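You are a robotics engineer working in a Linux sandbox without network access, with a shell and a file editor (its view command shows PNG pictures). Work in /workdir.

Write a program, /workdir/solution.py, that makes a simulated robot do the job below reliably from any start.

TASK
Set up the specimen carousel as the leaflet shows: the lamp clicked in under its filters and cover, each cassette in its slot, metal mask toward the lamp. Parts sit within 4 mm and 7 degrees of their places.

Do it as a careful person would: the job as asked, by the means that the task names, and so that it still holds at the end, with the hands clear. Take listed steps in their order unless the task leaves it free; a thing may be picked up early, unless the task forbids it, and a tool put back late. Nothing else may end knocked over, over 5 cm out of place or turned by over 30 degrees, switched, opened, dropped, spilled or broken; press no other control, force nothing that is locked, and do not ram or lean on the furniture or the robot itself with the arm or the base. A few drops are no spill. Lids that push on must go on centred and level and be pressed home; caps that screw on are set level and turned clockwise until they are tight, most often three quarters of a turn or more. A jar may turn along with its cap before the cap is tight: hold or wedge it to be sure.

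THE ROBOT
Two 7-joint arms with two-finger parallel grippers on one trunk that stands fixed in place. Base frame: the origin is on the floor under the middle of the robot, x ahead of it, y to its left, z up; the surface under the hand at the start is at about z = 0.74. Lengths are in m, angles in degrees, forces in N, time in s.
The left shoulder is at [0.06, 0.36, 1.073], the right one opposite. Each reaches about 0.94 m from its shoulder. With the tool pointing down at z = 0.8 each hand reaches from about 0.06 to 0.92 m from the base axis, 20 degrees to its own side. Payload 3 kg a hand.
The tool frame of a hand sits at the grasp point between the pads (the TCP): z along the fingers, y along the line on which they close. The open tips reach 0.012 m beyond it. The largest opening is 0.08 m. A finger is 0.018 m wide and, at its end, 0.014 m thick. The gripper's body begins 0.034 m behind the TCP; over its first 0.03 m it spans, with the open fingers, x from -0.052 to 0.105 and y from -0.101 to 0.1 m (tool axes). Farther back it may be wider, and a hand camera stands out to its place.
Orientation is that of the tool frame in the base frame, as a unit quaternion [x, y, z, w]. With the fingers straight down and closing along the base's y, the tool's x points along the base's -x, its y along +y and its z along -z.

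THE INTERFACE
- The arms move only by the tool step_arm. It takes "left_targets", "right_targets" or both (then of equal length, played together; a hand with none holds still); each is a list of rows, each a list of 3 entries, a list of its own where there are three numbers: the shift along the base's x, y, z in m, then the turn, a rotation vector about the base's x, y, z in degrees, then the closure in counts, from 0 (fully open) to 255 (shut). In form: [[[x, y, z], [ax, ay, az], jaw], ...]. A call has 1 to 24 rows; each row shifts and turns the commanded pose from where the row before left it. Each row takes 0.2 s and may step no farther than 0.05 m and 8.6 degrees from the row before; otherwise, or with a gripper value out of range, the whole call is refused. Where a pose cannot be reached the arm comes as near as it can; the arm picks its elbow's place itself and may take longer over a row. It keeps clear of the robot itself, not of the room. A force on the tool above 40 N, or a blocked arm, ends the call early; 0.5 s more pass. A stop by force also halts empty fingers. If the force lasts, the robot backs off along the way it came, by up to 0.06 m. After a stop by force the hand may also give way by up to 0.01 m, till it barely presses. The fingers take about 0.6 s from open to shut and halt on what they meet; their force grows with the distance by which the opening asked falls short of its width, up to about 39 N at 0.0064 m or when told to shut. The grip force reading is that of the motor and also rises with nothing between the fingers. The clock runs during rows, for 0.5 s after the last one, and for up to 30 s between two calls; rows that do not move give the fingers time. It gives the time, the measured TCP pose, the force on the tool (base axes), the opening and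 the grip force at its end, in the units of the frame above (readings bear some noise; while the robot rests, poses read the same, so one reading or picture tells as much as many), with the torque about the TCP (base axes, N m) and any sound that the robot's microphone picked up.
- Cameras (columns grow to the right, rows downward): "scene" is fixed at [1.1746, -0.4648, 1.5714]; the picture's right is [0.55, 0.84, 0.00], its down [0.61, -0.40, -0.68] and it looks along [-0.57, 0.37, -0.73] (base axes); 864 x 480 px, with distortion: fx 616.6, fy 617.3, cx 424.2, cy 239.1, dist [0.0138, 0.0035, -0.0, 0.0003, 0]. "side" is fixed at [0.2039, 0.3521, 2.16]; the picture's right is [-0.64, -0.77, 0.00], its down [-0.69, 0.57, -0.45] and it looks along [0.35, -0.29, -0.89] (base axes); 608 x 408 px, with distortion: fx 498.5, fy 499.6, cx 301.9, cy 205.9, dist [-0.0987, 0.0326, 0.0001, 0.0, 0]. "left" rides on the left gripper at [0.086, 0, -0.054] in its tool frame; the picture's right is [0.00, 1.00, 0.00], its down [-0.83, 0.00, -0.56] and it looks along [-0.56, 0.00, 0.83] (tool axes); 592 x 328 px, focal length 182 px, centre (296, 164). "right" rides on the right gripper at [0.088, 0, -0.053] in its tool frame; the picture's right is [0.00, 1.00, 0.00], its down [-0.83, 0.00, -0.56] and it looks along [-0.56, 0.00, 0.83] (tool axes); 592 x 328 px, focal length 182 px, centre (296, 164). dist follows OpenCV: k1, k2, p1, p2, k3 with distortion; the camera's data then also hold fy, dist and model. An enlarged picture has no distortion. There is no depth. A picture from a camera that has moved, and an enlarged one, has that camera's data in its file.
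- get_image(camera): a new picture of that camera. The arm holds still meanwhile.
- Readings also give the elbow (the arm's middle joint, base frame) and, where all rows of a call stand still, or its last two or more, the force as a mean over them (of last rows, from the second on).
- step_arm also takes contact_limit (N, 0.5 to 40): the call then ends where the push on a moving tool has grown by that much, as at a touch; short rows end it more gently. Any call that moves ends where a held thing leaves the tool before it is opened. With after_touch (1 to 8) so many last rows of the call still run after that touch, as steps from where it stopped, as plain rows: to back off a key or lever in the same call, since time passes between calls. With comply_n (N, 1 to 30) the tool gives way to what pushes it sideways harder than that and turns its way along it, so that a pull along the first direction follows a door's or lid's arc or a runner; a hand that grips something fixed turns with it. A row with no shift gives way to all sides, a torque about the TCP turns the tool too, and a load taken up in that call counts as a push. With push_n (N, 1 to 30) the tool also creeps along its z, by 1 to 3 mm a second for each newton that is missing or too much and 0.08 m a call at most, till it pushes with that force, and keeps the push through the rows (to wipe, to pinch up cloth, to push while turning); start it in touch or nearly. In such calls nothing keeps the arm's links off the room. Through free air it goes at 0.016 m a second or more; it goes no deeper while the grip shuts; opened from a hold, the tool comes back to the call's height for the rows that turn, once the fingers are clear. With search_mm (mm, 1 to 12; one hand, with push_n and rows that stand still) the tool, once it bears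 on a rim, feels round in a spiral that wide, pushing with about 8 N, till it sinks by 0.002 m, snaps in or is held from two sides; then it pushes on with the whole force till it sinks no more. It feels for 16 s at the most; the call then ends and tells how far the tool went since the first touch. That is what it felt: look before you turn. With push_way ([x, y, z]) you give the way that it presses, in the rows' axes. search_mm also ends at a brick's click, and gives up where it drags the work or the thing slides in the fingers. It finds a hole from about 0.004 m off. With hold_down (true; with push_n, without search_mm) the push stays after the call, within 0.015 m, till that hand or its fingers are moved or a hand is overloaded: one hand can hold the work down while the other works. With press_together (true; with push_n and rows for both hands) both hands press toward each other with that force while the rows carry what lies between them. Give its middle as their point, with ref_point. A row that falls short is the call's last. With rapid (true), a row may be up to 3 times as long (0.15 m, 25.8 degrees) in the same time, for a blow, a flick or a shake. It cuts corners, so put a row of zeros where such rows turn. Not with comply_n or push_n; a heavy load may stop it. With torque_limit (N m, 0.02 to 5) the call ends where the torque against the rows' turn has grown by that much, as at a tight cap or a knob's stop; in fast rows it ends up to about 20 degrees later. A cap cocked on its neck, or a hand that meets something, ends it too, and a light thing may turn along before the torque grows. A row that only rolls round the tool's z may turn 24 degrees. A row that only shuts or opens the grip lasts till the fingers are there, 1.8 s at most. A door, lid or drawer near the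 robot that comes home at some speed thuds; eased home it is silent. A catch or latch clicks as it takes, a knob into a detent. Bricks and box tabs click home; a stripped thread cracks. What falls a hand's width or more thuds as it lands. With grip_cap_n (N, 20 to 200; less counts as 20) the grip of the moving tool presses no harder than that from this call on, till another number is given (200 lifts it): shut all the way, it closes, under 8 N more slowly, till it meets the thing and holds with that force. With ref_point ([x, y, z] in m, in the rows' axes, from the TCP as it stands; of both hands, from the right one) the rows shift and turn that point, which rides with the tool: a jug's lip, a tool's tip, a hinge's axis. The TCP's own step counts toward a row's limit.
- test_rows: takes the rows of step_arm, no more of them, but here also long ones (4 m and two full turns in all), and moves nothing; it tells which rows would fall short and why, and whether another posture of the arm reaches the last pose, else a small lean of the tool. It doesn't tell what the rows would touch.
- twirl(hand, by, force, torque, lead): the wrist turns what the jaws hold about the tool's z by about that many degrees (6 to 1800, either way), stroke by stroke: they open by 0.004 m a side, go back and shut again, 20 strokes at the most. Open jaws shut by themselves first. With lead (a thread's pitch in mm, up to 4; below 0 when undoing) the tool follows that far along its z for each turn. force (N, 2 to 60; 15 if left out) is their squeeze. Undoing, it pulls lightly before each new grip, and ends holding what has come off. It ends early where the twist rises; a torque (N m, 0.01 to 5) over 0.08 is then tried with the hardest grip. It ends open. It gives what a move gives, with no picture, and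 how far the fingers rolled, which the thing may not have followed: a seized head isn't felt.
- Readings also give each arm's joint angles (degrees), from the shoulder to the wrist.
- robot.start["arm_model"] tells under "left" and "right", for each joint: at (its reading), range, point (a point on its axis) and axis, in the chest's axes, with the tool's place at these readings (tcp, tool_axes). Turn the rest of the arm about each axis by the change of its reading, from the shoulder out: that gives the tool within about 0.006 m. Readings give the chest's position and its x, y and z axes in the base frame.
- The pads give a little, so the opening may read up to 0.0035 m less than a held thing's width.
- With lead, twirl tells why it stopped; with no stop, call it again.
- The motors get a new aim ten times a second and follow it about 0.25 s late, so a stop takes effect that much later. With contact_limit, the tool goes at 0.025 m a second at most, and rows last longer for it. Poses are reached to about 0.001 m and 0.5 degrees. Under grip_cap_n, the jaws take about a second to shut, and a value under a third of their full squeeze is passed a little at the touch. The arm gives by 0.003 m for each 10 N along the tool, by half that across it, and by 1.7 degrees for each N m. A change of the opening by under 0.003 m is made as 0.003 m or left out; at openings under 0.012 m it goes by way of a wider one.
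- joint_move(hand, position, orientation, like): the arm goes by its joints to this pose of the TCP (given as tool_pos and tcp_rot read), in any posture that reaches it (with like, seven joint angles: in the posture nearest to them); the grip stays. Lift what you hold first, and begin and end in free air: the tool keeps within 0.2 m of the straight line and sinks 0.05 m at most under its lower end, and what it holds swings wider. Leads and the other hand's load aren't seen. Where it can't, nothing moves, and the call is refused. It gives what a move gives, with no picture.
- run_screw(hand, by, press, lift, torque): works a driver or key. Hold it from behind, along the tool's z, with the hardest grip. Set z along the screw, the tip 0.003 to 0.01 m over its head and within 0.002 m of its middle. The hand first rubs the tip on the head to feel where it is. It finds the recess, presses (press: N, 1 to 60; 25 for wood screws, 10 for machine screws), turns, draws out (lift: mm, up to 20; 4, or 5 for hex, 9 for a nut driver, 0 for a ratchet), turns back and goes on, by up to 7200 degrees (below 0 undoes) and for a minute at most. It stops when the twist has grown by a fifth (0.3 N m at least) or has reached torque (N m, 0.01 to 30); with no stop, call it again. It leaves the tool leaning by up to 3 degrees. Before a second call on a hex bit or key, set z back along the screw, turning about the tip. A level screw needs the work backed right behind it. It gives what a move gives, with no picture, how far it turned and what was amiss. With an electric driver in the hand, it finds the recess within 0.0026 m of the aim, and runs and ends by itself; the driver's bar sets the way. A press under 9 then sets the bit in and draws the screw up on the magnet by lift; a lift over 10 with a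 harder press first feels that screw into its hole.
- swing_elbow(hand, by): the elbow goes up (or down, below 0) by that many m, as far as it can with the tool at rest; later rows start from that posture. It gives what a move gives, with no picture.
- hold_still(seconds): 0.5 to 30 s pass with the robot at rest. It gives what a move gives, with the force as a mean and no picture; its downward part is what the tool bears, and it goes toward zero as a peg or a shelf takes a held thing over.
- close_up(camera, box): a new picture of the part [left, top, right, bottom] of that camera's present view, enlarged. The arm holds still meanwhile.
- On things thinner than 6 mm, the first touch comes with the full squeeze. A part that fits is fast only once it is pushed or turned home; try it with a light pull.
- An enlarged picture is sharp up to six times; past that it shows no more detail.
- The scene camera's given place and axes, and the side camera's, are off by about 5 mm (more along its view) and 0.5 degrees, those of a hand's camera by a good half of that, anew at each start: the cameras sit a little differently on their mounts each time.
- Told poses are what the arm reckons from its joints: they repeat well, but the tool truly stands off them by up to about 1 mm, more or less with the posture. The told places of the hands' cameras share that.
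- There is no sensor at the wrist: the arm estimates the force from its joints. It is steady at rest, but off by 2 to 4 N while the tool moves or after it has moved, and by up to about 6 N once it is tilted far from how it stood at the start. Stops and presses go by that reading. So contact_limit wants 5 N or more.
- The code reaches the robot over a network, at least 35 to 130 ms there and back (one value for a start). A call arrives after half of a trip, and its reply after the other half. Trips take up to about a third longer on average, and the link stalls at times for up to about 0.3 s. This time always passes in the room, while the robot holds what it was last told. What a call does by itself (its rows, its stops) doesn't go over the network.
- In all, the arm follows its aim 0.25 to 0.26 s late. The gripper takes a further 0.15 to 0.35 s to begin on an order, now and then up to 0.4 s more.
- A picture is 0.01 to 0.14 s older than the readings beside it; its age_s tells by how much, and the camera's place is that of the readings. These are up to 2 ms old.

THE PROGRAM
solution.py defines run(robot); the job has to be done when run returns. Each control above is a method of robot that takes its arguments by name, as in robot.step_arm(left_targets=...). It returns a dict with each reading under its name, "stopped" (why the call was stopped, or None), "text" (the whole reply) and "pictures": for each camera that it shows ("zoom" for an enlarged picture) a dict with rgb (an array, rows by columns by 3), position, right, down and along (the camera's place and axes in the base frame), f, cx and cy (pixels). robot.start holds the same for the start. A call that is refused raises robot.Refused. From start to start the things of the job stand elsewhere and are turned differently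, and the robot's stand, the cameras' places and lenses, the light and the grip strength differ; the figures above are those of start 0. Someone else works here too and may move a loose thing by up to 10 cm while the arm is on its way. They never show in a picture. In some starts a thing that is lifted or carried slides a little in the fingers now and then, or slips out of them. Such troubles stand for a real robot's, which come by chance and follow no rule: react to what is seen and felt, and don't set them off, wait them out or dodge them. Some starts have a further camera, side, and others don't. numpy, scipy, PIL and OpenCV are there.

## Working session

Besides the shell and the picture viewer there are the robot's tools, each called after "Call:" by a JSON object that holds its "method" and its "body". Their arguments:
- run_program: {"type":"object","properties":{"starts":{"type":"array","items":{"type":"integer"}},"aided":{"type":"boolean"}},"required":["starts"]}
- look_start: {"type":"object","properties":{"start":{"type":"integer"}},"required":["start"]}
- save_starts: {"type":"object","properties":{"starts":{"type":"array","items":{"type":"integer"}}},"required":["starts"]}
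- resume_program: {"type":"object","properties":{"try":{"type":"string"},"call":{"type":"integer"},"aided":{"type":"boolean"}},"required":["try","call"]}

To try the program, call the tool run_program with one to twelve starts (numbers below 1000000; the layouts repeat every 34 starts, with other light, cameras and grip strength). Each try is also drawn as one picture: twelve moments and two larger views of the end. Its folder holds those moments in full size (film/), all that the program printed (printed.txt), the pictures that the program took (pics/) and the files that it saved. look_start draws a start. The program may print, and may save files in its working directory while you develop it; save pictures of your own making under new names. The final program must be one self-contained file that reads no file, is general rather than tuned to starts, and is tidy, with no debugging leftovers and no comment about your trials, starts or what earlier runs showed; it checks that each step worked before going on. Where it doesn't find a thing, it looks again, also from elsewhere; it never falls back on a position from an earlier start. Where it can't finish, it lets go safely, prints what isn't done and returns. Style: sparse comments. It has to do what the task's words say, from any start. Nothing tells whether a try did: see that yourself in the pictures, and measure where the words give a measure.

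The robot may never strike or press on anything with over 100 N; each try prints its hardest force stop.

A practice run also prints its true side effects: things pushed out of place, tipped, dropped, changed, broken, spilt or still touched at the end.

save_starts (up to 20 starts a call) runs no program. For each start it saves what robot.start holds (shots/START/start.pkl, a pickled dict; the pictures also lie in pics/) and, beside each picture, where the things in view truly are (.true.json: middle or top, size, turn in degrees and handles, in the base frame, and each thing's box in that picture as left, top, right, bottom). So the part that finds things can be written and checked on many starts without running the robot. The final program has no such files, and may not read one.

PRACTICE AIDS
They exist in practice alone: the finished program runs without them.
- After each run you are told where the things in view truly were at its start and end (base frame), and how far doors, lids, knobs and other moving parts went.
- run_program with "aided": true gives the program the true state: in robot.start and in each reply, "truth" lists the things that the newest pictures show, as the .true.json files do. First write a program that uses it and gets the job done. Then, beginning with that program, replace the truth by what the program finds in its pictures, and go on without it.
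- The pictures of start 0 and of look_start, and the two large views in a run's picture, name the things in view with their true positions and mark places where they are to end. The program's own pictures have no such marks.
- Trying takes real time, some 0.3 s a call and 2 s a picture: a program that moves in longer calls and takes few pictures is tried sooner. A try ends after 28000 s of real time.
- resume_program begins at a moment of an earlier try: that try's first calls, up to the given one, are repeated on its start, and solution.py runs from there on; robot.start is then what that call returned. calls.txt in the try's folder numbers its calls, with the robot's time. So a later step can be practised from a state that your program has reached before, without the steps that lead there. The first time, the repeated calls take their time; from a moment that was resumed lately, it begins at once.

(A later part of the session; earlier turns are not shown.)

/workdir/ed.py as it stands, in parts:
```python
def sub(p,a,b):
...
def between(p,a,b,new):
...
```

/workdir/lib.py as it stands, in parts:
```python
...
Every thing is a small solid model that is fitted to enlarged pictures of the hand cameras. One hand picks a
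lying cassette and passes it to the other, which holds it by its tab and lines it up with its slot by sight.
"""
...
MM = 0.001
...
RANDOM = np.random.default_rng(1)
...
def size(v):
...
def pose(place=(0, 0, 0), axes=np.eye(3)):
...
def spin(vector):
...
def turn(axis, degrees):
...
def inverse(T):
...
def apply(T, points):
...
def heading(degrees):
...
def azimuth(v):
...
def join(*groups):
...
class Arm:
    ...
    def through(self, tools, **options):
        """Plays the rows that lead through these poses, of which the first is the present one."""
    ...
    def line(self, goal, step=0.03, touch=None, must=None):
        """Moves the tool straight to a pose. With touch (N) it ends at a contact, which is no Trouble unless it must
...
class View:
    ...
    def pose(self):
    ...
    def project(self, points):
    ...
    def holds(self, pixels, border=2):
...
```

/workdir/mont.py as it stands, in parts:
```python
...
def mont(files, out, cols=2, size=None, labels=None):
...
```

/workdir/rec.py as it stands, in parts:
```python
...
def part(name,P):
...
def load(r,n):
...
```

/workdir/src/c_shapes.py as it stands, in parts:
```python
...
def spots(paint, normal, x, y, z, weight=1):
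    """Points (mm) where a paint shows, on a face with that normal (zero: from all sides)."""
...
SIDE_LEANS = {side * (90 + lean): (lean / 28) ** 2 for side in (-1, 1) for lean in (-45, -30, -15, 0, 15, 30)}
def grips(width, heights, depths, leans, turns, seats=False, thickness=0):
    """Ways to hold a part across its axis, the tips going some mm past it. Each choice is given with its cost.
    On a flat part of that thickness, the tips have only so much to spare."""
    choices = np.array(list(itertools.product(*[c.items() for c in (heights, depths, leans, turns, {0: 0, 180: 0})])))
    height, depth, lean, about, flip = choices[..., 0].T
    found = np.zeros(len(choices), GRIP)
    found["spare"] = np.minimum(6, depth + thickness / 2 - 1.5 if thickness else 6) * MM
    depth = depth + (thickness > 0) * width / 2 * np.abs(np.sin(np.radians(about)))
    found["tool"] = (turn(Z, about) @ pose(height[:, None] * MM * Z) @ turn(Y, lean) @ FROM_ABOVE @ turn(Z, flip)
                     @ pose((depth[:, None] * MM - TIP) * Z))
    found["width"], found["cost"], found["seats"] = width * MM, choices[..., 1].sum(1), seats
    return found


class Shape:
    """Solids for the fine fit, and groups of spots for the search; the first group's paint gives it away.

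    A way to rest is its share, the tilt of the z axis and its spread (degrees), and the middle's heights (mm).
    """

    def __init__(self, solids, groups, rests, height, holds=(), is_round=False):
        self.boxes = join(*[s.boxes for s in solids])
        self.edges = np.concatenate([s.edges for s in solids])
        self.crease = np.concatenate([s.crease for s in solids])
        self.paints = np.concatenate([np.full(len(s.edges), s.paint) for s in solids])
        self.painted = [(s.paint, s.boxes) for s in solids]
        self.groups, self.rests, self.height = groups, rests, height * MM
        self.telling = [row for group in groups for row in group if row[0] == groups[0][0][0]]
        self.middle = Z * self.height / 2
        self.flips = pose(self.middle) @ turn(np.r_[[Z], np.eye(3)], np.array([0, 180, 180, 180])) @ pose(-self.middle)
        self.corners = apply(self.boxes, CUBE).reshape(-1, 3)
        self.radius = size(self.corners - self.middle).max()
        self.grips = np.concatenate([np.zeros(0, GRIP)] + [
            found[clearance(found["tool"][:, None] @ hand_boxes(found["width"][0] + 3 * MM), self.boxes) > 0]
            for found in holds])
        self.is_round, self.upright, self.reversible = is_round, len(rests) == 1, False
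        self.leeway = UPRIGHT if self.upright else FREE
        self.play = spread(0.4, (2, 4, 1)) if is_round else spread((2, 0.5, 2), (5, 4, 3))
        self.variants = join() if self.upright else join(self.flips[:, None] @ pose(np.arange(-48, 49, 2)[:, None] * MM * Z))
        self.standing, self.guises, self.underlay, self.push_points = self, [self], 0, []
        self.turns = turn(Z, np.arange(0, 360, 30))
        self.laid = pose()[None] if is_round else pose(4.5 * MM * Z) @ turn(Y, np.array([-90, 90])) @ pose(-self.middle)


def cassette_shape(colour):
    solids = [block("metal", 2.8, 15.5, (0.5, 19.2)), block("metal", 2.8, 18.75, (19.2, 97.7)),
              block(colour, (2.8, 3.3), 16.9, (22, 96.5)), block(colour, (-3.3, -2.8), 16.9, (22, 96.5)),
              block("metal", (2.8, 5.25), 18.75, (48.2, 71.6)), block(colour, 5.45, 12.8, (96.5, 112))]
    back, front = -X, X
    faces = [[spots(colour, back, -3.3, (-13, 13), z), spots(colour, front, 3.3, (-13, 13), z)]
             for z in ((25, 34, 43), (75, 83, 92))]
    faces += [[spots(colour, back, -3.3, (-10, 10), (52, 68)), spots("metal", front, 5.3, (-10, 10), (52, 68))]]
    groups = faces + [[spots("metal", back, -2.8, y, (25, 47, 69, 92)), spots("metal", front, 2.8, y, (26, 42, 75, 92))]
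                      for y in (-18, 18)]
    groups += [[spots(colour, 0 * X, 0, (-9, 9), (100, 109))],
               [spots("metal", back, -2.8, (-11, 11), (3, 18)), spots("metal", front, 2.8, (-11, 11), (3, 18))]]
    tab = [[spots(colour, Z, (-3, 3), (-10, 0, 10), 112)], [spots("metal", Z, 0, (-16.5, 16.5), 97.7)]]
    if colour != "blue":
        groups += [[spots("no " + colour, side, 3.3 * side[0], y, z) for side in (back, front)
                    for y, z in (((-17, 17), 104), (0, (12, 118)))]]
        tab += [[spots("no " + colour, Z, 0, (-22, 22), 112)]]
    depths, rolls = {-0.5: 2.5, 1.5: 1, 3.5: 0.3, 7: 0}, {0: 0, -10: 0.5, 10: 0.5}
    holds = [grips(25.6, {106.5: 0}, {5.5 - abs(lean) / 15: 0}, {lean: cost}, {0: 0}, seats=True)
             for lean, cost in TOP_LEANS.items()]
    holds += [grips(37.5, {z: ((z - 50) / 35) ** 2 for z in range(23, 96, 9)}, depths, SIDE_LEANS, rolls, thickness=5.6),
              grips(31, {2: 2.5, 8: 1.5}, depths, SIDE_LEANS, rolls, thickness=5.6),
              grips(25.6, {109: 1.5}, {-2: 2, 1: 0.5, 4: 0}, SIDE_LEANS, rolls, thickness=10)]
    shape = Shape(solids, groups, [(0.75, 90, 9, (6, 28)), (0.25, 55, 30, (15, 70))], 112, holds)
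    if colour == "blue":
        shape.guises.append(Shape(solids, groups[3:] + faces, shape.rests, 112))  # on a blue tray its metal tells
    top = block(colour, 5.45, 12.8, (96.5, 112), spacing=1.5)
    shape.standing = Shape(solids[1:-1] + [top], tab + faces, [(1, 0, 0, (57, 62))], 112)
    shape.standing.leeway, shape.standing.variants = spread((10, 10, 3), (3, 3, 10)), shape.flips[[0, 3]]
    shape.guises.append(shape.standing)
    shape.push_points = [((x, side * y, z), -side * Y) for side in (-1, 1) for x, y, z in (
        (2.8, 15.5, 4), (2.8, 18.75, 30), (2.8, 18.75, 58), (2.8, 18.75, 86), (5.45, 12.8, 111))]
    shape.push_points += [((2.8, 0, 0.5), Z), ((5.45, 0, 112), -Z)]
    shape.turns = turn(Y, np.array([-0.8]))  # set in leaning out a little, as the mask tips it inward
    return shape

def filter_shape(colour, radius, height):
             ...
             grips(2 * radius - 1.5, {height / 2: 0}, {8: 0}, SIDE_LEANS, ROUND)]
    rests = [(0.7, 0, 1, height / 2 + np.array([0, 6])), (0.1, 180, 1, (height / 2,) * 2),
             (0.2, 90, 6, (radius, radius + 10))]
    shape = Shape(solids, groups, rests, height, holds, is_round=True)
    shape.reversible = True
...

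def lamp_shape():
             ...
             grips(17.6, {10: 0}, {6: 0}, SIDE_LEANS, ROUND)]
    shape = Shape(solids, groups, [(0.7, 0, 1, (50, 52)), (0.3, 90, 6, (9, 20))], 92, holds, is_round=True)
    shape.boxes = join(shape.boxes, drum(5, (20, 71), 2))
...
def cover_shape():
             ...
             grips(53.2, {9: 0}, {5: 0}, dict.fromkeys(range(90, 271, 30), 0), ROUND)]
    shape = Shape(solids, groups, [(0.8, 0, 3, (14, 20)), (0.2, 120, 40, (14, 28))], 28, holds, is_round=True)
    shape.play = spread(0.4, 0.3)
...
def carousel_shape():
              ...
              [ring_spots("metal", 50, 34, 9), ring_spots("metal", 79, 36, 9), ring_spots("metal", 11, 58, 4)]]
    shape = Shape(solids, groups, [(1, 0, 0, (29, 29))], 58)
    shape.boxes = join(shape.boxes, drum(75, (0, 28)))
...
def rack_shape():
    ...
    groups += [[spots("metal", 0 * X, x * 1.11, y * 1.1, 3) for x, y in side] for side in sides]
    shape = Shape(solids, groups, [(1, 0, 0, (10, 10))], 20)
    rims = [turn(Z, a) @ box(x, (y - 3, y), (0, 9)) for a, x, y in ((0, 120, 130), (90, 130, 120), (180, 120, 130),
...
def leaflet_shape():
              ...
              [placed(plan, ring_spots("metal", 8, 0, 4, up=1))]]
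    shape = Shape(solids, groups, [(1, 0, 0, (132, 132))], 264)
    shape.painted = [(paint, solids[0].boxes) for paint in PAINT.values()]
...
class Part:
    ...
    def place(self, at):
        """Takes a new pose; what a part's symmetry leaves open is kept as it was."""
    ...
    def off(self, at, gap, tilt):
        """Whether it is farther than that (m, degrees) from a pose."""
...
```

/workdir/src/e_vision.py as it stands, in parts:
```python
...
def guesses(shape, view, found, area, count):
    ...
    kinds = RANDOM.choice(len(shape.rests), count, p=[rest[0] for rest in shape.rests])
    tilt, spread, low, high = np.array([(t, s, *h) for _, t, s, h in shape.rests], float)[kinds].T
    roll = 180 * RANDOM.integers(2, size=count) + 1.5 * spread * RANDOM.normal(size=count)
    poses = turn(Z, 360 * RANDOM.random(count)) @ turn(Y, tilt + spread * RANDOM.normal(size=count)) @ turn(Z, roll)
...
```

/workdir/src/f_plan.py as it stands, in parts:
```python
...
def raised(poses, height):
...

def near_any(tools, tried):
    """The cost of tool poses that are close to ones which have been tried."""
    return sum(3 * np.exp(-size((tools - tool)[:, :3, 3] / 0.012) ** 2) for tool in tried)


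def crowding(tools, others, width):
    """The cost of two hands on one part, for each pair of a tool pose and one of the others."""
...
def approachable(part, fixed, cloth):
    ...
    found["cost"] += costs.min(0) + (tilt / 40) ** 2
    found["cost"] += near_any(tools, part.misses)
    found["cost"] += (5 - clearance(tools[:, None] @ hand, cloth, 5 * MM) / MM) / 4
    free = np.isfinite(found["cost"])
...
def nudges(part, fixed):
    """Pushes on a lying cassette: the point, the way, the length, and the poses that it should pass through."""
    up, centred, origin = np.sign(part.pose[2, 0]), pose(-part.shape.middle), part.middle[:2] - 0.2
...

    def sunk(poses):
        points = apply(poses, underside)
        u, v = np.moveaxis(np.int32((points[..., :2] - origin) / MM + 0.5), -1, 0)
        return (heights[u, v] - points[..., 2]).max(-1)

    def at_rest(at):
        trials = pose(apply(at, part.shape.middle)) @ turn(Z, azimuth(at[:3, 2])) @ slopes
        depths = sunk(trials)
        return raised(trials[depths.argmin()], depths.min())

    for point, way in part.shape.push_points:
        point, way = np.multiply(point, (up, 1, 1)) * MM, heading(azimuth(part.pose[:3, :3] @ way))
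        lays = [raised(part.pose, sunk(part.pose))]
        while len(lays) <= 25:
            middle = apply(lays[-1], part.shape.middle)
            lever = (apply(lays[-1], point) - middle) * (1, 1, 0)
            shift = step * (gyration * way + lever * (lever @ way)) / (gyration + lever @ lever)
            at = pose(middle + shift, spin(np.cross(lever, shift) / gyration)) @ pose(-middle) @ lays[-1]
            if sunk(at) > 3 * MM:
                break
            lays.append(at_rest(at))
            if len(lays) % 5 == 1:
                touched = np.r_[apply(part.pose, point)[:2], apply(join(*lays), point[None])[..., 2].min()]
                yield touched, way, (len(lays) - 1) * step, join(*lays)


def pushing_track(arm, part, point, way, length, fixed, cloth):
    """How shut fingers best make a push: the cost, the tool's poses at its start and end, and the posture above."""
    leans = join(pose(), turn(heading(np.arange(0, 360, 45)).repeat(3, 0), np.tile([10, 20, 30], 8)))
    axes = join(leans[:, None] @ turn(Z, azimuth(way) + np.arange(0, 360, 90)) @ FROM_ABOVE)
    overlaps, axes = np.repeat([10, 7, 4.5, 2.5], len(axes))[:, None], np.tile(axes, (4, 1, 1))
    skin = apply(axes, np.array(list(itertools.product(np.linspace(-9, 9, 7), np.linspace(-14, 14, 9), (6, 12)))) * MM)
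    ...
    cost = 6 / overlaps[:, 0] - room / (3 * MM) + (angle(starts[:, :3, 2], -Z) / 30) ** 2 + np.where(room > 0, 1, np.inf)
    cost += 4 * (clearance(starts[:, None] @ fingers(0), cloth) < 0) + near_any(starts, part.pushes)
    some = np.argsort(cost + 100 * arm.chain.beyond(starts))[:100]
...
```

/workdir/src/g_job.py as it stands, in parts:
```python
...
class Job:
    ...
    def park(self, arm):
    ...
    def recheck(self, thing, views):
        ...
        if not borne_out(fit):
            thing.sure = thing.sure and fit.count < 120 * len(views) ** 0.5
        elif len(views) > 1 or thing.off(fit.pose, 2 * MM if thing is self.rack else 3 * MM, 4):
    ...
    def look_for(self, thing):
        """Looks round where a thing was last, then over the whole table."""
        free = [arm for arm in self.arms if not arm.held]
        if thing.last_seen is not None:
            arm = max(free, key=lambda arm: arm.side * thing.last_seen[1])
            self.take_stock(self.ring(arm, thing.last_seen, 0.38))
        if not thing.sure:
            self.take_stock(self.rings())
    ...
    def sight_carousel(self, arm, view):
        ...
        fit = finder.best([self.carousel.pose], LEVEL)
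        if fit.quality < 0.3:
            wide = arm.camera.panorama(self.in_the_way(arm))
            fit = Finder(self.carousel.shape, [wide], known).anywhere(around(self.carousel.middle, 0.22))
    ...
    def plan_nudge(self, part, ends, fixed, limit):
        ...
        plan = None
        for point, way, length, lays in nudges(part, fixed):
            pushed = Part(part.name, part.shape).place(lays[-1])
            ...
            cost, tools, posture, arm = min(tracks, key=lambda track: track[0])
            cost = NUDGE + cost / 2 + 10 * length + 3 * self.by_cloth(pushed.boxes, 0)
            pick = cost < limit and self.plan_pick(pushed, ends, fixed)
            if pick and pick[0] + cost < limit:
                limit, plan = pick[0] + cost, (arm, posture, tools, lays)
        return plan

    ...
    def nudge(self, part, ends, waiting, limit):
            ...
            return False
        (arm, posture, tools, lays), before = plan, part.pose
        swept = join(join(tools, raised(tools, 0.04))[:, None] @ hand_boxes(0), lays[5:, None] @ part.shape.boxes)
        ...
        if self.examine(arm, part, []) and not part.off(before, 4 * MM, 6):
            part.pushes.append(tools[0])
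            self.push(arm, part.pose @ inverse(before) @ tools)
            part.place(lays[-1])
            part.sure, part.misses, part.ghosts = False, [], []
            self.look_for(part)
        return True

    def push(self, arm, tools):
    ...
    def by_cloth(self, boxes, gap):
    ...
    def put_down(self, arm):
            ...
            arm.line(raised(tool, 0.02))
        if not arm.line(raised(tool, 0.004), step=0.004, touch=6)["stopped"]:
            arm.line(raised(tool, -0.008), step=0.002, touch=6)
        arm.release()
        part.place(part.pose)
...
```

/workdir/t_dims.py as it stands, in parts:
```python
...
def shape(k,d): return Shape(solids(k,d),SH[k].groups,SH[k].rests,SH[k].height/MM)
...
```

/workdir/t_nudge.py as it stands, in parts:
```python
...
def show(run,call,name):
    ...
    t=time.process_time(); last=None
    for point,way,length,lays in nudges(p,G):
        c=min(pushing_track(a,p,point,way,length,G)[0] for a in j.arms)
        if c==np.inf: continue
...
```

```bash
cd /workdir
for n in 3 10 13 17 12 14; do echo "== $n"; grep -E '!!|PUSH|look_for|40 N' runs/022_start$n/log.txt | sed -e 's/  */ /g' -e 's/cassette//' -e 's/err.*rack/rack/' | cut -c1-150; done
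```

```text
== 3
 101.9 PUSH #84 right purple  roll 22 [ 14.3 25.1 116.7] [-12.5 -32.7 0.4] lean 20 rack [ 734.7 -311.2 750.1]
 139.1 look_for purple  off 4 mm 3 deg roll 13 rack [ 734.7 -310.7 750.2]
 163.9 PUSH #127 right purple  roll 13 [ -2.5 -30. 8.1] [ 4.6 19.5 0.2] lean 20 rack [ 734.7 -310.7 750.2]
 192.7 look_for purple  off 11 mm 17 deg roll 20 rack [ 734.7 -310.9 750.3]
 221.7 PUSH #169 right purple  roll 20 [ -7.7 -31.2 56. ] [ 6.9 18.8 0.6] lean 20 rack [ 734.7 -310.9 750.3]
 250.7 look_for purple  off 4 mm 2 deg roll -1 rack [ 732.8 -310.8 750.3]
 282.3 #227 step_arm stopped in row 1 (right hand): the force on the tool passed its limit at 40 N (the reading [] [array([-0.2, 0.4, 0.2])]
 611.6 !! the black  isn't where it was
 635.0 look_for black  off 84 mm 2 deg roll -1 rack [ 736.5 -311.1 750.2]
1165.8 !! The carousel is set up.
== 10
 668.9 look_for yellow  off 2 mm 4 deg roll -0 rack [ 737. -259. 750.2]
 858.1 look_for blue  off 15 mm 16 deg roll -17 rack [ 736.9 -258.9 750.3]
 891.2 !! the blue  isn't where it was
 910.3 look_for blue  off 1 mm 2 deg roll -14 rack [ 737.1 -259. 750.3]
 943.2 !! the blue  isn't where it was
1030.7 !! the blue  wasn't found
1136.4 look_for blue  off 274 mm 92 deg roll 3 rack [ 737.2 -259.2 750.5]
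1171.1 !! the blue  isn't where it was
1188.4 look_for blue  off 175 mm 158 deg roll 16 rack [ 736.9 -259.4 750.6]
1221.4 PUSH #914 right blue  roll 16 [ -6.1 -31.8 58.1] [ 5.5 19.2 0.3] lean 20 rack [ 736.9 -259.4 750.6]
1251.0 look_for blue  off 22 mm 21 deg roll -6 rack [ 736.7 -259. 750.6]
1284.0 !! the fingers missed the blue 
1297.6 !! the blue  has shifted
1311.2 !! the fingers missed the blue 
1367.6 PUSH #1022 right blue  roll 19 [ -4.5 -32.2 85.6] [11.5 33.1 0. ] lean 20 rack [ 720. -251.8 750.1]
1398.6 look_for blue  off 16 mm 32 deg roll 20 rack [ 693.4 -243.3 750.3]
1431.2 PUSH #1064 right blue  roll 20 [ -3.5 -33.1 85.8] [11.8 32.9 0. ] lean 10 rack [ 693.4 -243.3 750.3]
1462.2 look_for blue  off 16 mm 31 deg roll 20 rack [ 664.9 -235.2 750.1]
1548.9 !! The carousel is set up.
== 13
 264.1 !! the teal  slipped out of the right hand
 286.6 PUSH #206 right black  roll -4 [-9.6 67.3 40.5] [ -1.6 -19.7 -28.9] lean 8 rack [ 702.2 -210.6 750.1]
 314.8 look_for green  off 7 mm 28 deg roll -27 rack [ 702.5 -210.4 750.2]
 389.8 PUSH #285 right green  roll -29 [ 6.3 35. 3.9] [ -9.5 -17.6 0.3] lean 0 rack [ 702.5 -210.4 750.2]
 415.5 look_for green  off 6 mm 14 deg roll -27 rack [ 702.6 -210. 750.2]
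 614.8 look_for black  off 1 mm 0 deg roll 0 rack [ 702.5 -210.1 750.3]
 710.0 !! the orange  slipped out of the right hand
1172.1 !! The carousel is set up.
== 17
 399.0 PUSH #302 left black  roll -26 [-21.4 -27.9 77.4] [15.3 31.5 -0.2] lean 10 rack [ 684.6 -161.4 750.2]
 437.8 look_for black  off 15 mm 34 deg roll -25 rack [ 655.7 -157.1 750.1]
 473.3 PUSH #352 left black  roll -27 [ 9.1 33.4 -2. ] [-15.8 -31.2 0.2] lean 11 rack [ 655.7 -157.1 750.1]
 505.6 look_for black  off 16 mm 26 deg roll -25 rack [ 675.3 -165.3 750.2]
 597.6 PUSH #447 right black  roll -26 [12.8 34.2 80.6] [-22.1 -44.9 0.3] lean 20 rack [ 675.5 -165.4 750.1]
 625.7 look_for black  off 26 mm 45 deg roll -26 rack [ 721.7 -174. 750. ]
 662.1 PUSH #496 right black  roll -26 [-20.1 -22.7 75.9] [15.8 31.2 -0.2] lean 10 rack [ 721.7 -174. 750. ]
 688.8 look_for black  off 17 mm 35 deg roll -25 rack [ 692.3 -166.3 750. ]
 721.6 PUSH #546 right black  roll -27 [12.8 34.2 80.6] [-22.4 -44.7 0.3] lean 20 rack [ 692.3 -166.3 750. ]
 753.6 look_for black  off 27 mm 45 deg roll -25 rack [ 738.9 -177. 750.1]
 789.1 PUSH #595 right black  roll -26 [13.1 34. 80.5] [-22.6 -44.6 0.4] lean 20 rack [ 738.9 -177. 750.1]
 817.5 look_for black  off 28 mm 46 deg roll -25 rack [ 783.6 -192.1 750.1]
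 850.6 !! the fingers missed the black 
 868.1 !! the fingers missed the black 
 933.3 !! the black  didn't go in
1353.3 !! the pink  didn't go in
1368.5 !! no hand gets at the blue 
1401.9 look_for blue  off 0 mm 4 deg roll -7 rack [ 786.6 -192.2 750.3]
1401.9 !! no hand gets at the blue 
1437.6 look_for blue  off 1 mm 2 deg roll -6 rack [ 786.3 -192.1 750.3]
1437.6 !! no hand gets at the blue 
1472.2 look_for blue  off 1 mm 8 deg roll -13 rack [ 786.5 -192.2 750.4]
1472.2 !! no hand gets at the blue 
1508.1 look_for blue  off 1 mm 7 deg roll -7 rack [ 786.3 -192.2 750.4]
1508.1 !! no hand gets at the blue 
1528.0 !! Not done: blue 
== 12
 261.5 PUSH #192 right green  roll 24 [ -5.9 -37.8 58.4] [ 7.7 18.4 0. ] lean 9 rack [ 684.8 -160.4 750.1]
 289.0 look_for green  off 4 mm 1 deg roll 1 rack [ 685.1 -161.1 750.1]
 575.4 !! the carousel isn't where it was
 579.2 !! no clear way for the right arm
 580.7 !! no clear way for the right arm
 596.4 look_for carousel off 1 mm 0 deg roll 0 rack [ 688.2 -158.5 750.2]
 616.2 !! the carousel isn't where it was
 619.8 !! no clear way for the right arm
 621.1 !! no clear way for the right arm
 622.4 !! no clear way for the right arm
 638.1 look_for carousel off 1 mm 0 deg roll 0 rack [ 688. -158.8 750.2]
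 657.8 !! the carousel isn't where it was
 661.5 !! no clear way for the right arm
 662.9 !! no clear way for the right arm
 678.4 look_for carousel off 1 mm 0 deg roll 0 rack [ 688.1 -158.7 750.1]
 699.3 !! the carousel isn't where it was
 703.0 !! no clear way for the right arm
 704.7 !! no clear way for the right arm
 706.1 !! no clear way for the right arm
 721.1 look_for carousel off 1 mm 0 deg roll 0 rack [ 688.1 -158.6 750.1]
 757.0 #667 step_arm stopped in row 3 (right hand): the force on the tool passed its limit at 40 N (the reading [] [array([-0.6, -1.4, 1.1])]
 763.2 !! Not done: purple , yellow cassette, teal cassette, pink cassette, blue cassette
== 14
 426.0 PUSH #316 right black  roll -28 [ 20.9 -21.5 17.8] [-16. 31.1 1.3] lean 9 rack [ 735.3 -260.3 750.2]
 450.2 look_for black  off 10 mm 45 deg roll -30 rack [ 739.9 -244.8 750.1]
 489.2 PUSH #362 right black  roll -29 [-11.5 31.1 110.7] [ 25.1 -43.2 0.2] lean 11 rack [ 739.9 -244.8 750.1]
 571.9 !! the black  wasn't found
 675.5 !! the black  wasn't found
 772.3 !! the black  wasn't found
 863.3 !! the black  wasn't found
 956.0 !! the black  wasn't found
1046.2 !! the black  wasn't found
1136.8 !! the black  wasn't found
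1237.4 !! the black  wasn't found
1237.4 !! no hand gets at the orange 
1286.6 look_for orange  off 1 mm 1 deg roll 1 rack [ 734.4 -254.5 750.7]
1286.6 !! no hand gets at the orange 
1336.5 look_for orange  off 0 mm 0 deg roll 0 rack [ 734.5 -254.5 750.8]
1336.5 !! no hand gets at the orange 
1385.0 look_for orange  off 1 mm 0 deg roll 0 rack [ 734.3 -254.6 750.8]
1385.0 !! no hand gets at the orange 
1419.7 !! Not done: black , orange cassette, purple cassette, yellow cassette, teal cassette, pink cassette, blue cassette
```

```bash
cd /workdir; awk '$1>=545 && $1<=622' runs/022_start12/log.txt | sed -e 's/  */ /g' | cut -c1-150; awk '$1>=735' runs/022_start12/log.txt | sed -e 's/  */ /g'| cut -c1-150; echo; awk '$1>=255 && $1<=300' runs/022_start3/log.txt | sed -e 's/  */ /g'| cut -c1-150; ls runs/022_start12/rec | grep -E "^0(7[0-9]|8[0-9])" | tr '\n' ' '; ls runs/022_start14/rec | grep stock | tr '\n' ' '
```

```text
 549.6 78 sight_load purple s0.59 q0.46/0.48 n369 moved 1.4 0.9 err [-0.4 0.5 0.5] tilt 44.4/45 yaw -0.3 
 550.9 79 sight_load purple s0.58 q0.50/0.49 n359 moved 0.3 0.2 err [-0.6 0.5 0.5] tilt 44.4/45 yaw -0.2 
 554.7 grasp left 25.1/25.6 True
 557.2 80 sight_load purple s0.71 q0.50/0.45 n357 moved 1.2 0.2 err [-0.1 0.6 0.7] tilt 44.4/44 yaw -0.2 
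 557.2 hand_over True
 565.0 81 sight_load purple s0.65 q0.49/0.49 n168 moved 0.7 0.3 err [-0.5 0.6 -0.2] tilt 0.5/1 yaw -0.2 
 565.0 line_up [ -1. -0.5 -118.6] 0.5 deg carousel s0.23 q0.38/0.38 n269 0.0002
 570.7 82 sight_load purple s0.62 q0.53/0.53 n168 moved 0.4 0.2 err [0.1 0.5 0.1] tilt 1.2/1 yaw 0.3 
 570.7 line_up [ 1.1 1.2 -23.7] 0.3 deg carousel s0.22 q0.30/0.30 n216 0.0004
 571.7 83 sight_load purple s0.62 q0.57/0.57 n168 moved 0.2 0.2 err [-0.9 0.5 0.1] tilt 0.5/1 yaw 0.5 
 575.4 !! the carousel isn't where it was
 578.0 MOVE #460 purple cassette []
 579.2 !! no clear way for the right arm
 580.7 !! no clear way for the right arm
 580.7 84 recheck yellow s0.02 q0.00/0.00 n0 moved 0.0 0.0 err [ 0.2 -2.2 -0.6] tilt 96.0/95 yaw 0.7 UNSURE
 580.7 85 recheck teal s0.02 q0.00/0.00 n0 moved 0.0 0.0 err [-0.5 -1.9 -0.9] tilt 89.7/89 yaw 0.6 UNSURE
 580.7 86 recheck pink s0.02 q0.00/0.00 n0 moved 0.0 0.0 err [-0.6 -1.4 0.8] tilt 92.1/90 yaw -0.1 UNSURE
 580.7 87 recheck blue s0.02 q0.00/0.00 n0 moved 0.0 0.0 err [-1.9 -3. -1.1] tilt 89.9/89 yaw -0.9 UNSURE
 580.7 88 recheck rack s0.02 q0.00/0.00 n0 moved 0.0 0.0 UNSURE
 580.7 stock yellow ? | teal ? | pink ? | blue ? | rack ? | carousel ? cloth 26
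 596.4 stock cloth 19
 596.4 look_for carousel off 1 mm 0 deg roll 0 err [ 1.5 -0.2 0. ] tilt 0.0/0 rack [ 688.2 -158.5 750.2]
 606.9 91 sight_load purple s0.64 q0.48/0.48 n168 moved 0.4 0.3 err [-0.2 0.1 -0.3] tilt 0.7/1 yaw 0.3 
 606.9 line_up [ -1.4 0.1 -119.5] 0.3 deg carousel s0.22 q0.37/0.37 n272 0.0002
 612.6 92 sight_load purple s0.62 q0.53/0.53 n165 moved 0.1 0.3 err [-1. 0.5 0.5] tilt 0.6/1 yaw 0.6 
 616.2 !! the carousel isn't where it was
 618.7 MOVE #509 purple cassette []
 619.8 !! no clear way for the right arm
 621.1 !! no clear way for the right arm
 739.4 119 sight_load purple s0.76 q0.47/0.44 n375 moved 1.2 0.5 err [1.1 0.3 0.8] tilt 45.0/45 yaw -0.0 
 740.7 120 sight_load purple s0.68 q0.48/0.46 n359 moved 0.8 0.5 err [ 0.1 -0.5 0.5] tilt 44.6/45 yaw -0.3 
 744.5 grasp right 37.4/37.5 True
 747.0 121 sight_load purple s0.58 q0.42/0.37 n357 moved 1.3 0.3 err [ 0.8 -0.7 0.2] tilt 44.5/45 yaw -0.4 
 747.0 hand_over True
 753.2 122 sight_load purple s0.60 q0.42/0.42 n175 moved 0.4 0.3 err [-0.2 0.4 0.6] tilt 90.3/90 yaw 0.1 
 757.0 #667 step_arm stopped in row 3 (right hand): the force on the tool passed its limit at 40 N (the reading [] [array([-0.6, -1.4, 1.1])]
 760.3 123 sight purple s0.75 q0.51/0.51 n212 moved 3.9 1.4 err [-0. -0.3 0.2] tilt 89.0/88 yaw 0.0 
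 760.3 put_down True
 763.2 !! Not done: purple cassette, yellow cassette, teal cassette, pink cassette, blue cassette
 763.2 OFF: yellow 205.0mm 145deg, purple 396.5mm 89deg, blue 311.1mm 89deg, pink 372.6mm 90deg, teal 482.1mm 171deg

 260.4 8 sight purple s0.78 q0.61/0.61 n186 moved 1.5 1.0 err [0.4 0.9 0.9] tilt 91.3/90 yaw -0.2 
 260.4 close_on #212 right purple cassette cost 0.7 w 38 open 50 tip [ 6.8 0. 51.8] z [9.7 0. 2.6]
 266.0 9 sight purple s0.82 q0.58/0.52 n372 moved 0.7 0.4 err [0.5 1.5 0.5] tilt 91.0/90 yaw -0.2 
 270.4 grasp right 37.5/37.5 True
 273.4 10 sight_load purple s0.39 q0.35/0.35 n183 moved 1.3 1.6 err [ 0.1 0.2 -0.4] tilt 90.4/91 yaw 0.4 
 276.7 11 sight_load purple s0.33 q0.41/0.41 n177 moved 0.8 0.2 err [-0.2 -0. 0.8] tilt 90.1/90 yaw -0.3 
 281.1 #226 step_arm stopped in row 4 (right hand): the force on the tool changed by as much as was asked; the [] [array([0.4, 0.2, 0.7])]
 282.3 #227 step_arm stopped in row 1 (right hand): the force on the tool passed its limit at 40 N (the reading [] [array([-0.2, 0.4, 0.2])]
 284.5 12 sight purple s0.77 q0.63/0.63 n186 moved 2.3 0.6 err [0.5 0.2 0.5] tilt 89.9/89 yaw 0.4 
 284.5 put_down True
 284.5 MOVE #230 lamp []
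 292.8 13 sight lamp s0.67 q0.62/0.62 n101 moved 1.6 0.1 err [-0.7 -0.5 1.1] tilt 0.1/0 
 292.8 close_on #235 left lamp cost 0.0 w 16 open 28 tip [ 0. 0. 78.] z [ 0. 0. -10.]
 296.2 14 sight lamp s0.68 q0.64/0.58 n204 moved 0.2 0.8 err [-0.6 -0.5 1.2] tilt 0.8/0 
070_sight_load_orange.pkl 071_sight_load_orange.pkl 072_sight_load_orange.pkl 073_sight_load_orange.pkl 074_inspect_orange.pkl 075_sight_purple.pkl 076_sight_purple.pkl 077_sight_load_purple.pkl 078_sight_load_purple.pkl 079_sight_load_purple.pkl 080_sight_load_purple.pkl 081_sight_load_purple.pkl 082_sight_load_purple.pkl 083_sight_load_purple.pkl 084_recheck_yellow.pkl 085_recheck_teal.pkl 086_recheck_pink.pkl 087_recheck_blue.pkl 088_recheck_rack.pkl 089_stock_carousel.pkl 001_stock_carousel.pkl 044_stock_carousel.pkl 064_stock_carousel.pkl 074_stock_carousel.pkl 075_stock_carousel.pkl 076_stock_carousel.pkl 077_stock_carousel.pkl 078_stock_carousel.pkl 079_stock_carousel.pkl 080_stock_carousel.pkl 081_stock_carousel.pkl 082_stock_carousel.pkl 083_stock_carousel.pkl 084_stock_carousel.pkl 085_stock_carousel.pkl 086_stock_carousel.pkl 087_stock_carousel.pkl 088_stock_carousel.pkl 089_stock_carousel.pkl 090_stock_carousel.pkl 091_stock_carousel.pkl 092_stock_carousel.pkl 
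```

```bash
cd /workdir; cat > crop.py <<'E'
# crop.py RUN n x y z : crops of a record's views round a point
from rec import *
d=load(sys.argv[1],int(sys.argv[2])); p=np.array(list(map(float,sys.argv[3:6]))); ims=[]
for v in d['V']:
    u=v.project(p[None])[0]
    if not v.holds(u[None])[0]: continue
    r=int(0.11*v.f/size(p-v.eye)); im=np.clip(v.rgb*v.camera.gain,0,255).astype(np.uint8)[...,::-1]
    ims.append(cv2.getRectSubPix(np.ascontiguousarray(im),(2*r,2*r),tuple(u.tolist())))
mont(ims[:4],'v/a.png',4,(330,330),['']*4)
E
python3 crop.py 022_start14 74 0.736 -0.222 0.765; cp v/a.png v/c1.png; ls runs/022_start10/rec | grep -E "blue|stock" | tr '\n' ' '; awk '$1>=820 && $1<=1190' runs/022_start10/log.txt | sed -e 's/  */ /g'| cut -c1-130 | grep -v "MOVE"
```

```text
001_stock_carousel.pkl 052_recheck_blue.pkl 053_stock_carousel.pkl 090_stock_carousel.pkl 118_stock_carousel.pkl 119_sight_blue.pkl 120_stock_carousel.pkl 121_sight_blue.pkl 122_stock_carousel.pkl 123_stock_carousel.pkl 124_stock_carousel.pkl 125_stock_carousel.pkl 126_sight_blue.pkl 127_stock_carousel.pkl 128_sight_blue.pkl 129_stock_carousel.pkl 130_sight_blue.pkl 131_sight_blue.pkl 132_sight_blue.pkl 134_sight_blue.pkl 135_sight_blue.pkl 136_sight_blue.pkl 137_sight_blue.pkl 139_recheck_blue.pkl 140_stock_carousel.pkl 141_sight_blue.pkl 143_stock_carousel.pkl 144_sight_blue.pkl 146_stock_carousel.pkl 147_sight_blue.pkl 148_sight_blue.pkl 149_sight_load_blue.pkl 150_sight_load_blue.pkl 151_sight_load_blue.pkl 152_sight_load_blue.pkl 153_sight_load_blue.pkl 154_sight_load_blue.pkl 155_sight_load_blue.pkl 156_inspect_blue.pkl  820.5 113 sight_load pink s0.81 q0.44/0.53 n352 moved 0.6 1.2 err [ 1. 1.8 -0.6] tilt 45.1/45 yaw -0.4 
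 820.5 hand_over True
 827.4 114 sight_load pink s0.41 q0.46/0.46 n168 moved 0.5 0.6 err [ 0.9 0.9 -0.3] tilt 1.4/1 yaw 0.1 
 827.4 line_up [ 0.2 0.4 -121.1] 0.6 deg carousel s0.63 q0.51/0.51 n252 -0.0003
 833.3 115 sight_load pink s0.30 q0.50/0.50 n168 moved 0.9 0.2 err [0.7 1.8 0.6] tilt 1.0/1 yaw 0.1 
 833.3 line_up [ -0.3 -0.7 -22.8] 0.2 deg carousel s0.58 q0.45/0.45 n219 -0.0001
 834.5 116 sight_load pink s0.30 q0.49/0.49 n168 moved 0.4 0.1 err [0.1 1.4 0.7] tilt 1.0/1 yaw 0.1 
 834.5 line_up [ 0.6 -0.3 -21.8] 0.2 deg carousel s0.58 q0.42/0.42 n216 -0.0
 839.2 #605 step_arm stopped in row 14 (right hand): the force on the tool changed by as much as was asked; the [] [array([0.4, 0.
 839.2 pressed, to go [-0.4 0.2 0.4]
 843.0 117 inspect pink s0.31 q0.55/0.55 n203 moved 0.6 1.2 err [1.2 1.4 0.3] tilt 0.3/0 yaw 0.1 
 858.1 stock cloth 23
 858.1 look_for blue cassette off 15 mm 16 deg roll -17 err [-225.5 -18.8 -13.7] tilt 89.7/93 yaw -67.1 rack [ 736.9 -258.9 750.3]
 891.2 119 sight blue s0.37 q0.25/0.25 n81 moved 0.0 0.0 err [-225.5 -18.8 -13.7] tilt 89.7/93 yaw -67.1 UNSURE
 891.2 !! the blue cassette isn't where it was
 910.3 stock cloth 22
 910.3 look_for blue cassette off 1 mm 2 deg roll -14 err [-225.7 -18.4 -13.2] tilt 89.0/93 yaw -67.0 rack [ 737.1 -259. 750.3]
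 943.2 121 sight blue s0.36 q0.25/0.25 n82 moved 0.0 0.0 err [-225.7 -18.4 -13.2] tilt 89.0/93 yaw -67.0 UNSURE
 943.2 !! the blue cassette isn't where it was
 963.3 stock blue ? cloth 23
1030.7 stock blue ? cloth 21
1030.7 !! the blue cassette wasn't found
1076.9 stock blue ? cloth 22
1136.4 stock cloth 21
1136.4 look_for blue cassette off 274 mm 92 deg roll 3 err [ 66.6 -118.7 -84.6] tilt 87.8/0 yaw -50.4 rack [ 737.2 -259.2 750.5]
1171.1 126 sight blue s0.67 q0.18/0.18 n182 moved 0.0 0.0 err [ 66.6 -118.7 -84.6] tilt 87.8/0 yaw -50.4 UNSURE
1171.1 !! the blue cassette isn't where it was
1188.4 stock cloth 23
1188.4 look_for blue cassette off 175 mm 158 deg roll 16 err [ 2.2 1. -1.5] tilt 93.3/93 yaw -0.1 rack [ 736.9 -259.4 750.6]
```

View /workdir/v/c1.png

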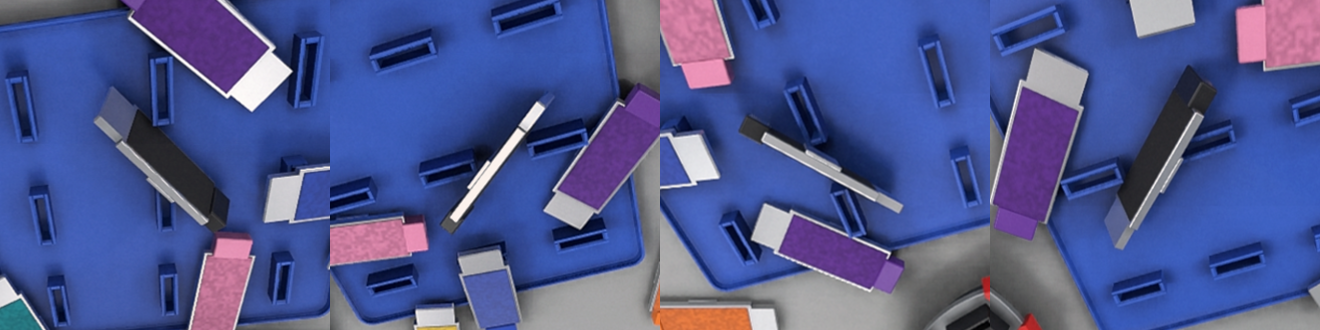

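```bash
cd /workdir; python3 - <<'E'
from ed import *
# on-edge cassettes
sub('c_shapes.py',"    A way to rest is its share, the tilt of the z axis and its spread (degrees), and the middle's heights (mm).",
 "    A way to rest is its share, the tilt of the z axis, the roll about it and their spread (degrees), and the least and\n    greatest height of the middle (mm).")
sub('c_shapes.py',"[(0.75, 90, 9, (6, 28)), (0.25, 55, 30, (15, 70))]","[(0.68, 90, 0, 9, 6, 28), (0.22, 55, 0, 30, 15, 70), (0.1, 90, 90, 9, 18, 28)]")
sub('c_shapes.py',"[(1, 0, 0, (57, 62))]","[(1, 0, 0, 0, 57, 62)]")
sub('c_shapes.py',"""    rests = [(0.7, 0, 1, height / 2 + np.array([0, 6])), (0.1, 180, 1, (height / 2,) * 2),
             (0.2, 90, 6, (radius, radius + 10))]""","""    rests = [(0.7, 0, 0, 1, height / 2, height / 2 + 6), (0.1, 180, 0, 1, height / 2, height / 2),
             (0.2, 90, 0, 6, radius, radius + 10)]""")
sub('c_shapes.py',"[(0.7, 0, 1, (50, 52)), (0.3, 90, 6, (9, 20))]","[(0.7, 0, 0, 1, 50, 52), (0.3, 90, 0, 6, 9, 20)]")
sub('c_shapes.py',"[(0.8, 0, 3, (14, 20)), (0.2, 120, 40, (14, 28))]","[(0.8, 0, 0, 3, 14, 20), (0.2, 120, 0, 40, 14, 28)]")
sub('c_shapes.py',"[(1, 0, 0, (29, 29))]","[(1, 0, 0, 0, 29, 29)]")
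sub('c_shapes.py',"[(1, 0, 0, (10, 10))]","[(1, 0, 0, 0, 10, 10)]")
sub('c_shapes.py',"[(1, 0, 0, (132, 132))]","[(1, 0, 0, 0, 132, 132)]")
sub('e_vision.py',"""    tilt, spread, low, high = np.array([(t, s, *h) for _, t, s, h in shape.rests], float)[kinds].T
    roll = 180 * RANDOM""","""    _, tilt, roll, spread, low, high = np.array(shape.rests, float)[kinds].T
    roll += 180 * RANDOM""")
sub('c_shapes.py',"""    groups = faces + [[spots("metal", back, -2.8, y, (25, 47, 69, 92)), spots("metal", front, 2.8, y, (26, 42, 75, 92))]
                      for y in (-18, 18)]""","""    groups = faces + [[spots("metal", back, -2.8, y, (25, 47, 69, 92)), spots("metal", front, 2.8, y, (26, 42, 75, 92)),
                       spots("metal", np.sign(y) * Y, 0, y, (25, 47, 69, 92))] for y in (-18, 18)]""")
sub('c_shapes.py',"rolls = {-0.5: 2.5, 1.5: 1, 3.5: 0.3, 7: 0}, {0: 0, -10: 0.5, 10: 0.5}","rolls = {-0.5: 2.5, 1.5: 1, 3.5: 0.3, 7: 0}, {0: 0, -10: 0.5, 10: 0.5, -20: 1.5, 20: 1.5}")
sub('c_shapes.py',"""SIDE_LEANS, rolls, thickness=10)]""","""SIDE_LEANS, rolls, thickness=10),
              grips(6.6, {32: 1, 84: 1}, {-6: 0, -10: 1}, SIDE_LEANS, {90: 0})]""")
sub('c_shapes.py',"""    depth = depth + (thickness > 0) * width / 2 * np.abs(np.sin(np.radians(about)))""","""    depth = depth + (thickness > 0) * width / 2 * np.abs(np.sin(np.radians(about)))""")
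# no climbing
between('f_plan.py','    def sunk(poses):','def pushing_track(','''    def sunk(poses):
        points = apply(poses, underside)
        u, v = np.moveaxis(np.int32((points[..., :2] - origin) / MM + 0.5), -1, 0)
        return heights[u, v] - points[..., 2]

    def at_rest(at):
        trials = pose(apply(at, part.shape.middle)) @ turn(Z, azimuth(at[:3, 2])) @ slopes
        depths = sunk(trials).max(1)
        return raised(trials[depths.argmin()], depths.min())

    def jam(at):
        return np.clip(sunk(at) - MM, 0, 4 * MM).sum()

    for k, (point, way) in enumerate(part.shape.push_points):
        point, way = np.multiply(point, (up, 1, 1)) * MM, heading(azimuth(part.pose[:3, :3] @ way))
        lays, level = [at_rest(part.pose)], part.pose
        while len(lays) <= 25:
            middle = apply(level, part.shape.middle)
            lever = (apply(level, point) - middle) * (1, 1, 0)
            shift = step * (gyration * way + lever * (lever @ way)) / (gyration + lever @ lever)
            move = pose(middle + shift, spin(np.cross(lever, shift) / gyration)) @ pose(-middle)
            level = move @ level
            if jam(level) > 1.2 * jam(part.pose) + 0.04 or sunk(move @ lays[-1]).max() > 3 * MM:
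                break  # climbing over the rack would drag it along
            lays.append(at_rest(level))
            if len(lays) % 5 == 1:
                touched = np.r_[apply(part.pose, point)[:2], apply(join(*lays), point[None])[..., 2].min()]
                yield k, touched, way, (len(lays) - 1) * step, join(*lays)


''')
sub('f_plan.py'," + near_any(starts, part.pushes)","")
sub('f_plan.py','"""Pushes on a lying cassette: the point, the way, the length, and the poses that it should pass through."""','"""Pushes on a lying cassette: the kind, the point, the way, the length, and the poses that it should go through."""')
sub('f_plan.py','''def near_any(tools, tried):
    """The cost of tool poses that are close to ones which have been tried."""
    return sum(3 * np.exp(-size((tools - tool)[:, :3, 3] / 0.012) ** 2) for tool in tried)


''','')
sub('f_plan.py','''    found["cost"] += near_any(tools, part.misses)
''','''    for missed in part.misses:
        found["cost"] += 3 * np.exp(-size((tools - missed)[:, :3, 3] / 0.012) ** 2)
''')
sub('g_job.py',"for point, way, length, lays in nudges(part, fixed):","for kind, point, way, length, lays in nudges(part, fixed):")
sub('g_job.py',"3 * self.by_cloth(pushed.boxes, 0)\n","3 * self.by_cloth(pushed.boxes, 0)\n            cost += sum(setback for tried, setback in part.pushes if tried == kind)\n")
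sub('g_job.py',"(arm, posture, tools, lays)\n","(kind, arm, posture, tools, lays)\n")
sub('g_job.py',"(arm, posture, tools, lays), before = plan, part.pose","(kind, arm, posture, tools, lays), before = plan, part.pose")
sub('g_job.py',"""            part.pushes.append(tools[0])
            self.push(arm, part.pose @ inverse(before) @ tools)
            part.place(lays[-1])
            part.sure, part.misses, part.ghosts = False, [], []
            self.look_for(part)
""","""            part.pushes.append((kind, 1.5))
            rack = self.rack.pose
            self.push(arm, part.pose @ inverse(before) @ tools)
            part.place(lays[-1])
            part.sure, part.misses, part.ghosts = False, [], []
            self.look_for(part)
            if rack is not None and self.rack.off(rack, 8 * MM, 4):
                part.pushes[-1] = kind, np.inf
""")
# start 12
sub('g_job.py',"        if fit.quality < 0.3:\n            wide","        if fit.quality < (0.3 if self.carousel.off(fit.pose, 2.5 * MM, 1.5) else 0.18):\n            wide")
sub('g_job.py',"thing.sure and fit.count < 120","thing.sure and fit.count <= 120")
sub('g_job.py',"""        free = [arm for arm in self.arms if not arm.held]
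""","""        free = [arm for arm in self.arms if not arm.held]
        for arm in self.arms:
            if arm.held:
                self.park(arm)
""")
sub('g_job.py',"""        if not arm.line(raised(tool, 0.004), step=0.004, touch=6)["stopped"]:
            arm.line(raised(tool, -0.008), step=0.002, touch=6)
""","""        if not arm.line(raised(tool, 0.005), step=0.004, touch=6)["stopped"]:
            arm.line(raised(tool, -0.008 if part.shape.is_round else 1.5 * MM), step=0.0012, touch=6)
""")
E
python3 build.py; sed -i "s/for point,way,length,lays in/for kind,point,way,length,lays in/; s/length,G)\[0\]/length,G,j.cloth)[0]/" t_nudge.py; grep -n MOVE runs/022_start14/log.txt | tail -22 | head -8 | tr '\n' ';'; python3 top.py 022_start14:313:black 022_start14::orange 022_start17::blue; ls runs/022_start14/rec | grep state | tr '\n' ' '
```

```text
2160 lines
3:  68.5 MOVE #81 lamp [];18: 128.2 MOVE #106 narrow filter [];33: 163.2 MOVE #132 wide filter [];48: 200.1 MOVE #158 cover [];63: 232.4 MOVE #185 green cassette [];84: 297.7 MOVE #229 red cassette [];109: 392.5 MOVE #308 black cassette [];134: 571.9 MOVE #467 black cassette [];state1055 state106 state1155 state1187 state1219 state132 state158 state185 state229 state308 state467 state565 state663 state761 state81 state859 state957 Traceback (most recent call last):
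  File "/workdir/top.py", line 13, in <module>
    r,c,n=a.split(':'); j=job(r,int(c) if c else None); ims.append(top(j,P(j,n).middle))
                          ~~~^^^^^^^^^^^^^^^^^^^^^^^^^
  File "/workdir/st.py", line 8, in job
    st=pickle.load(open(fs[-1] if call is None else 'runs/%s/rec/state%d'%(run,call),'rb'))
                   ~~~~^^^^^^^^^^^^^^^^^^^^^^^^^^^^^^^^^^^^^^^^^^^^^^^^^^^^^^^^^^^^^^^^^^^
FileNotFoundError: [Errno 2] No such file or directory: 'runs/022_start14/rec/state313'
```

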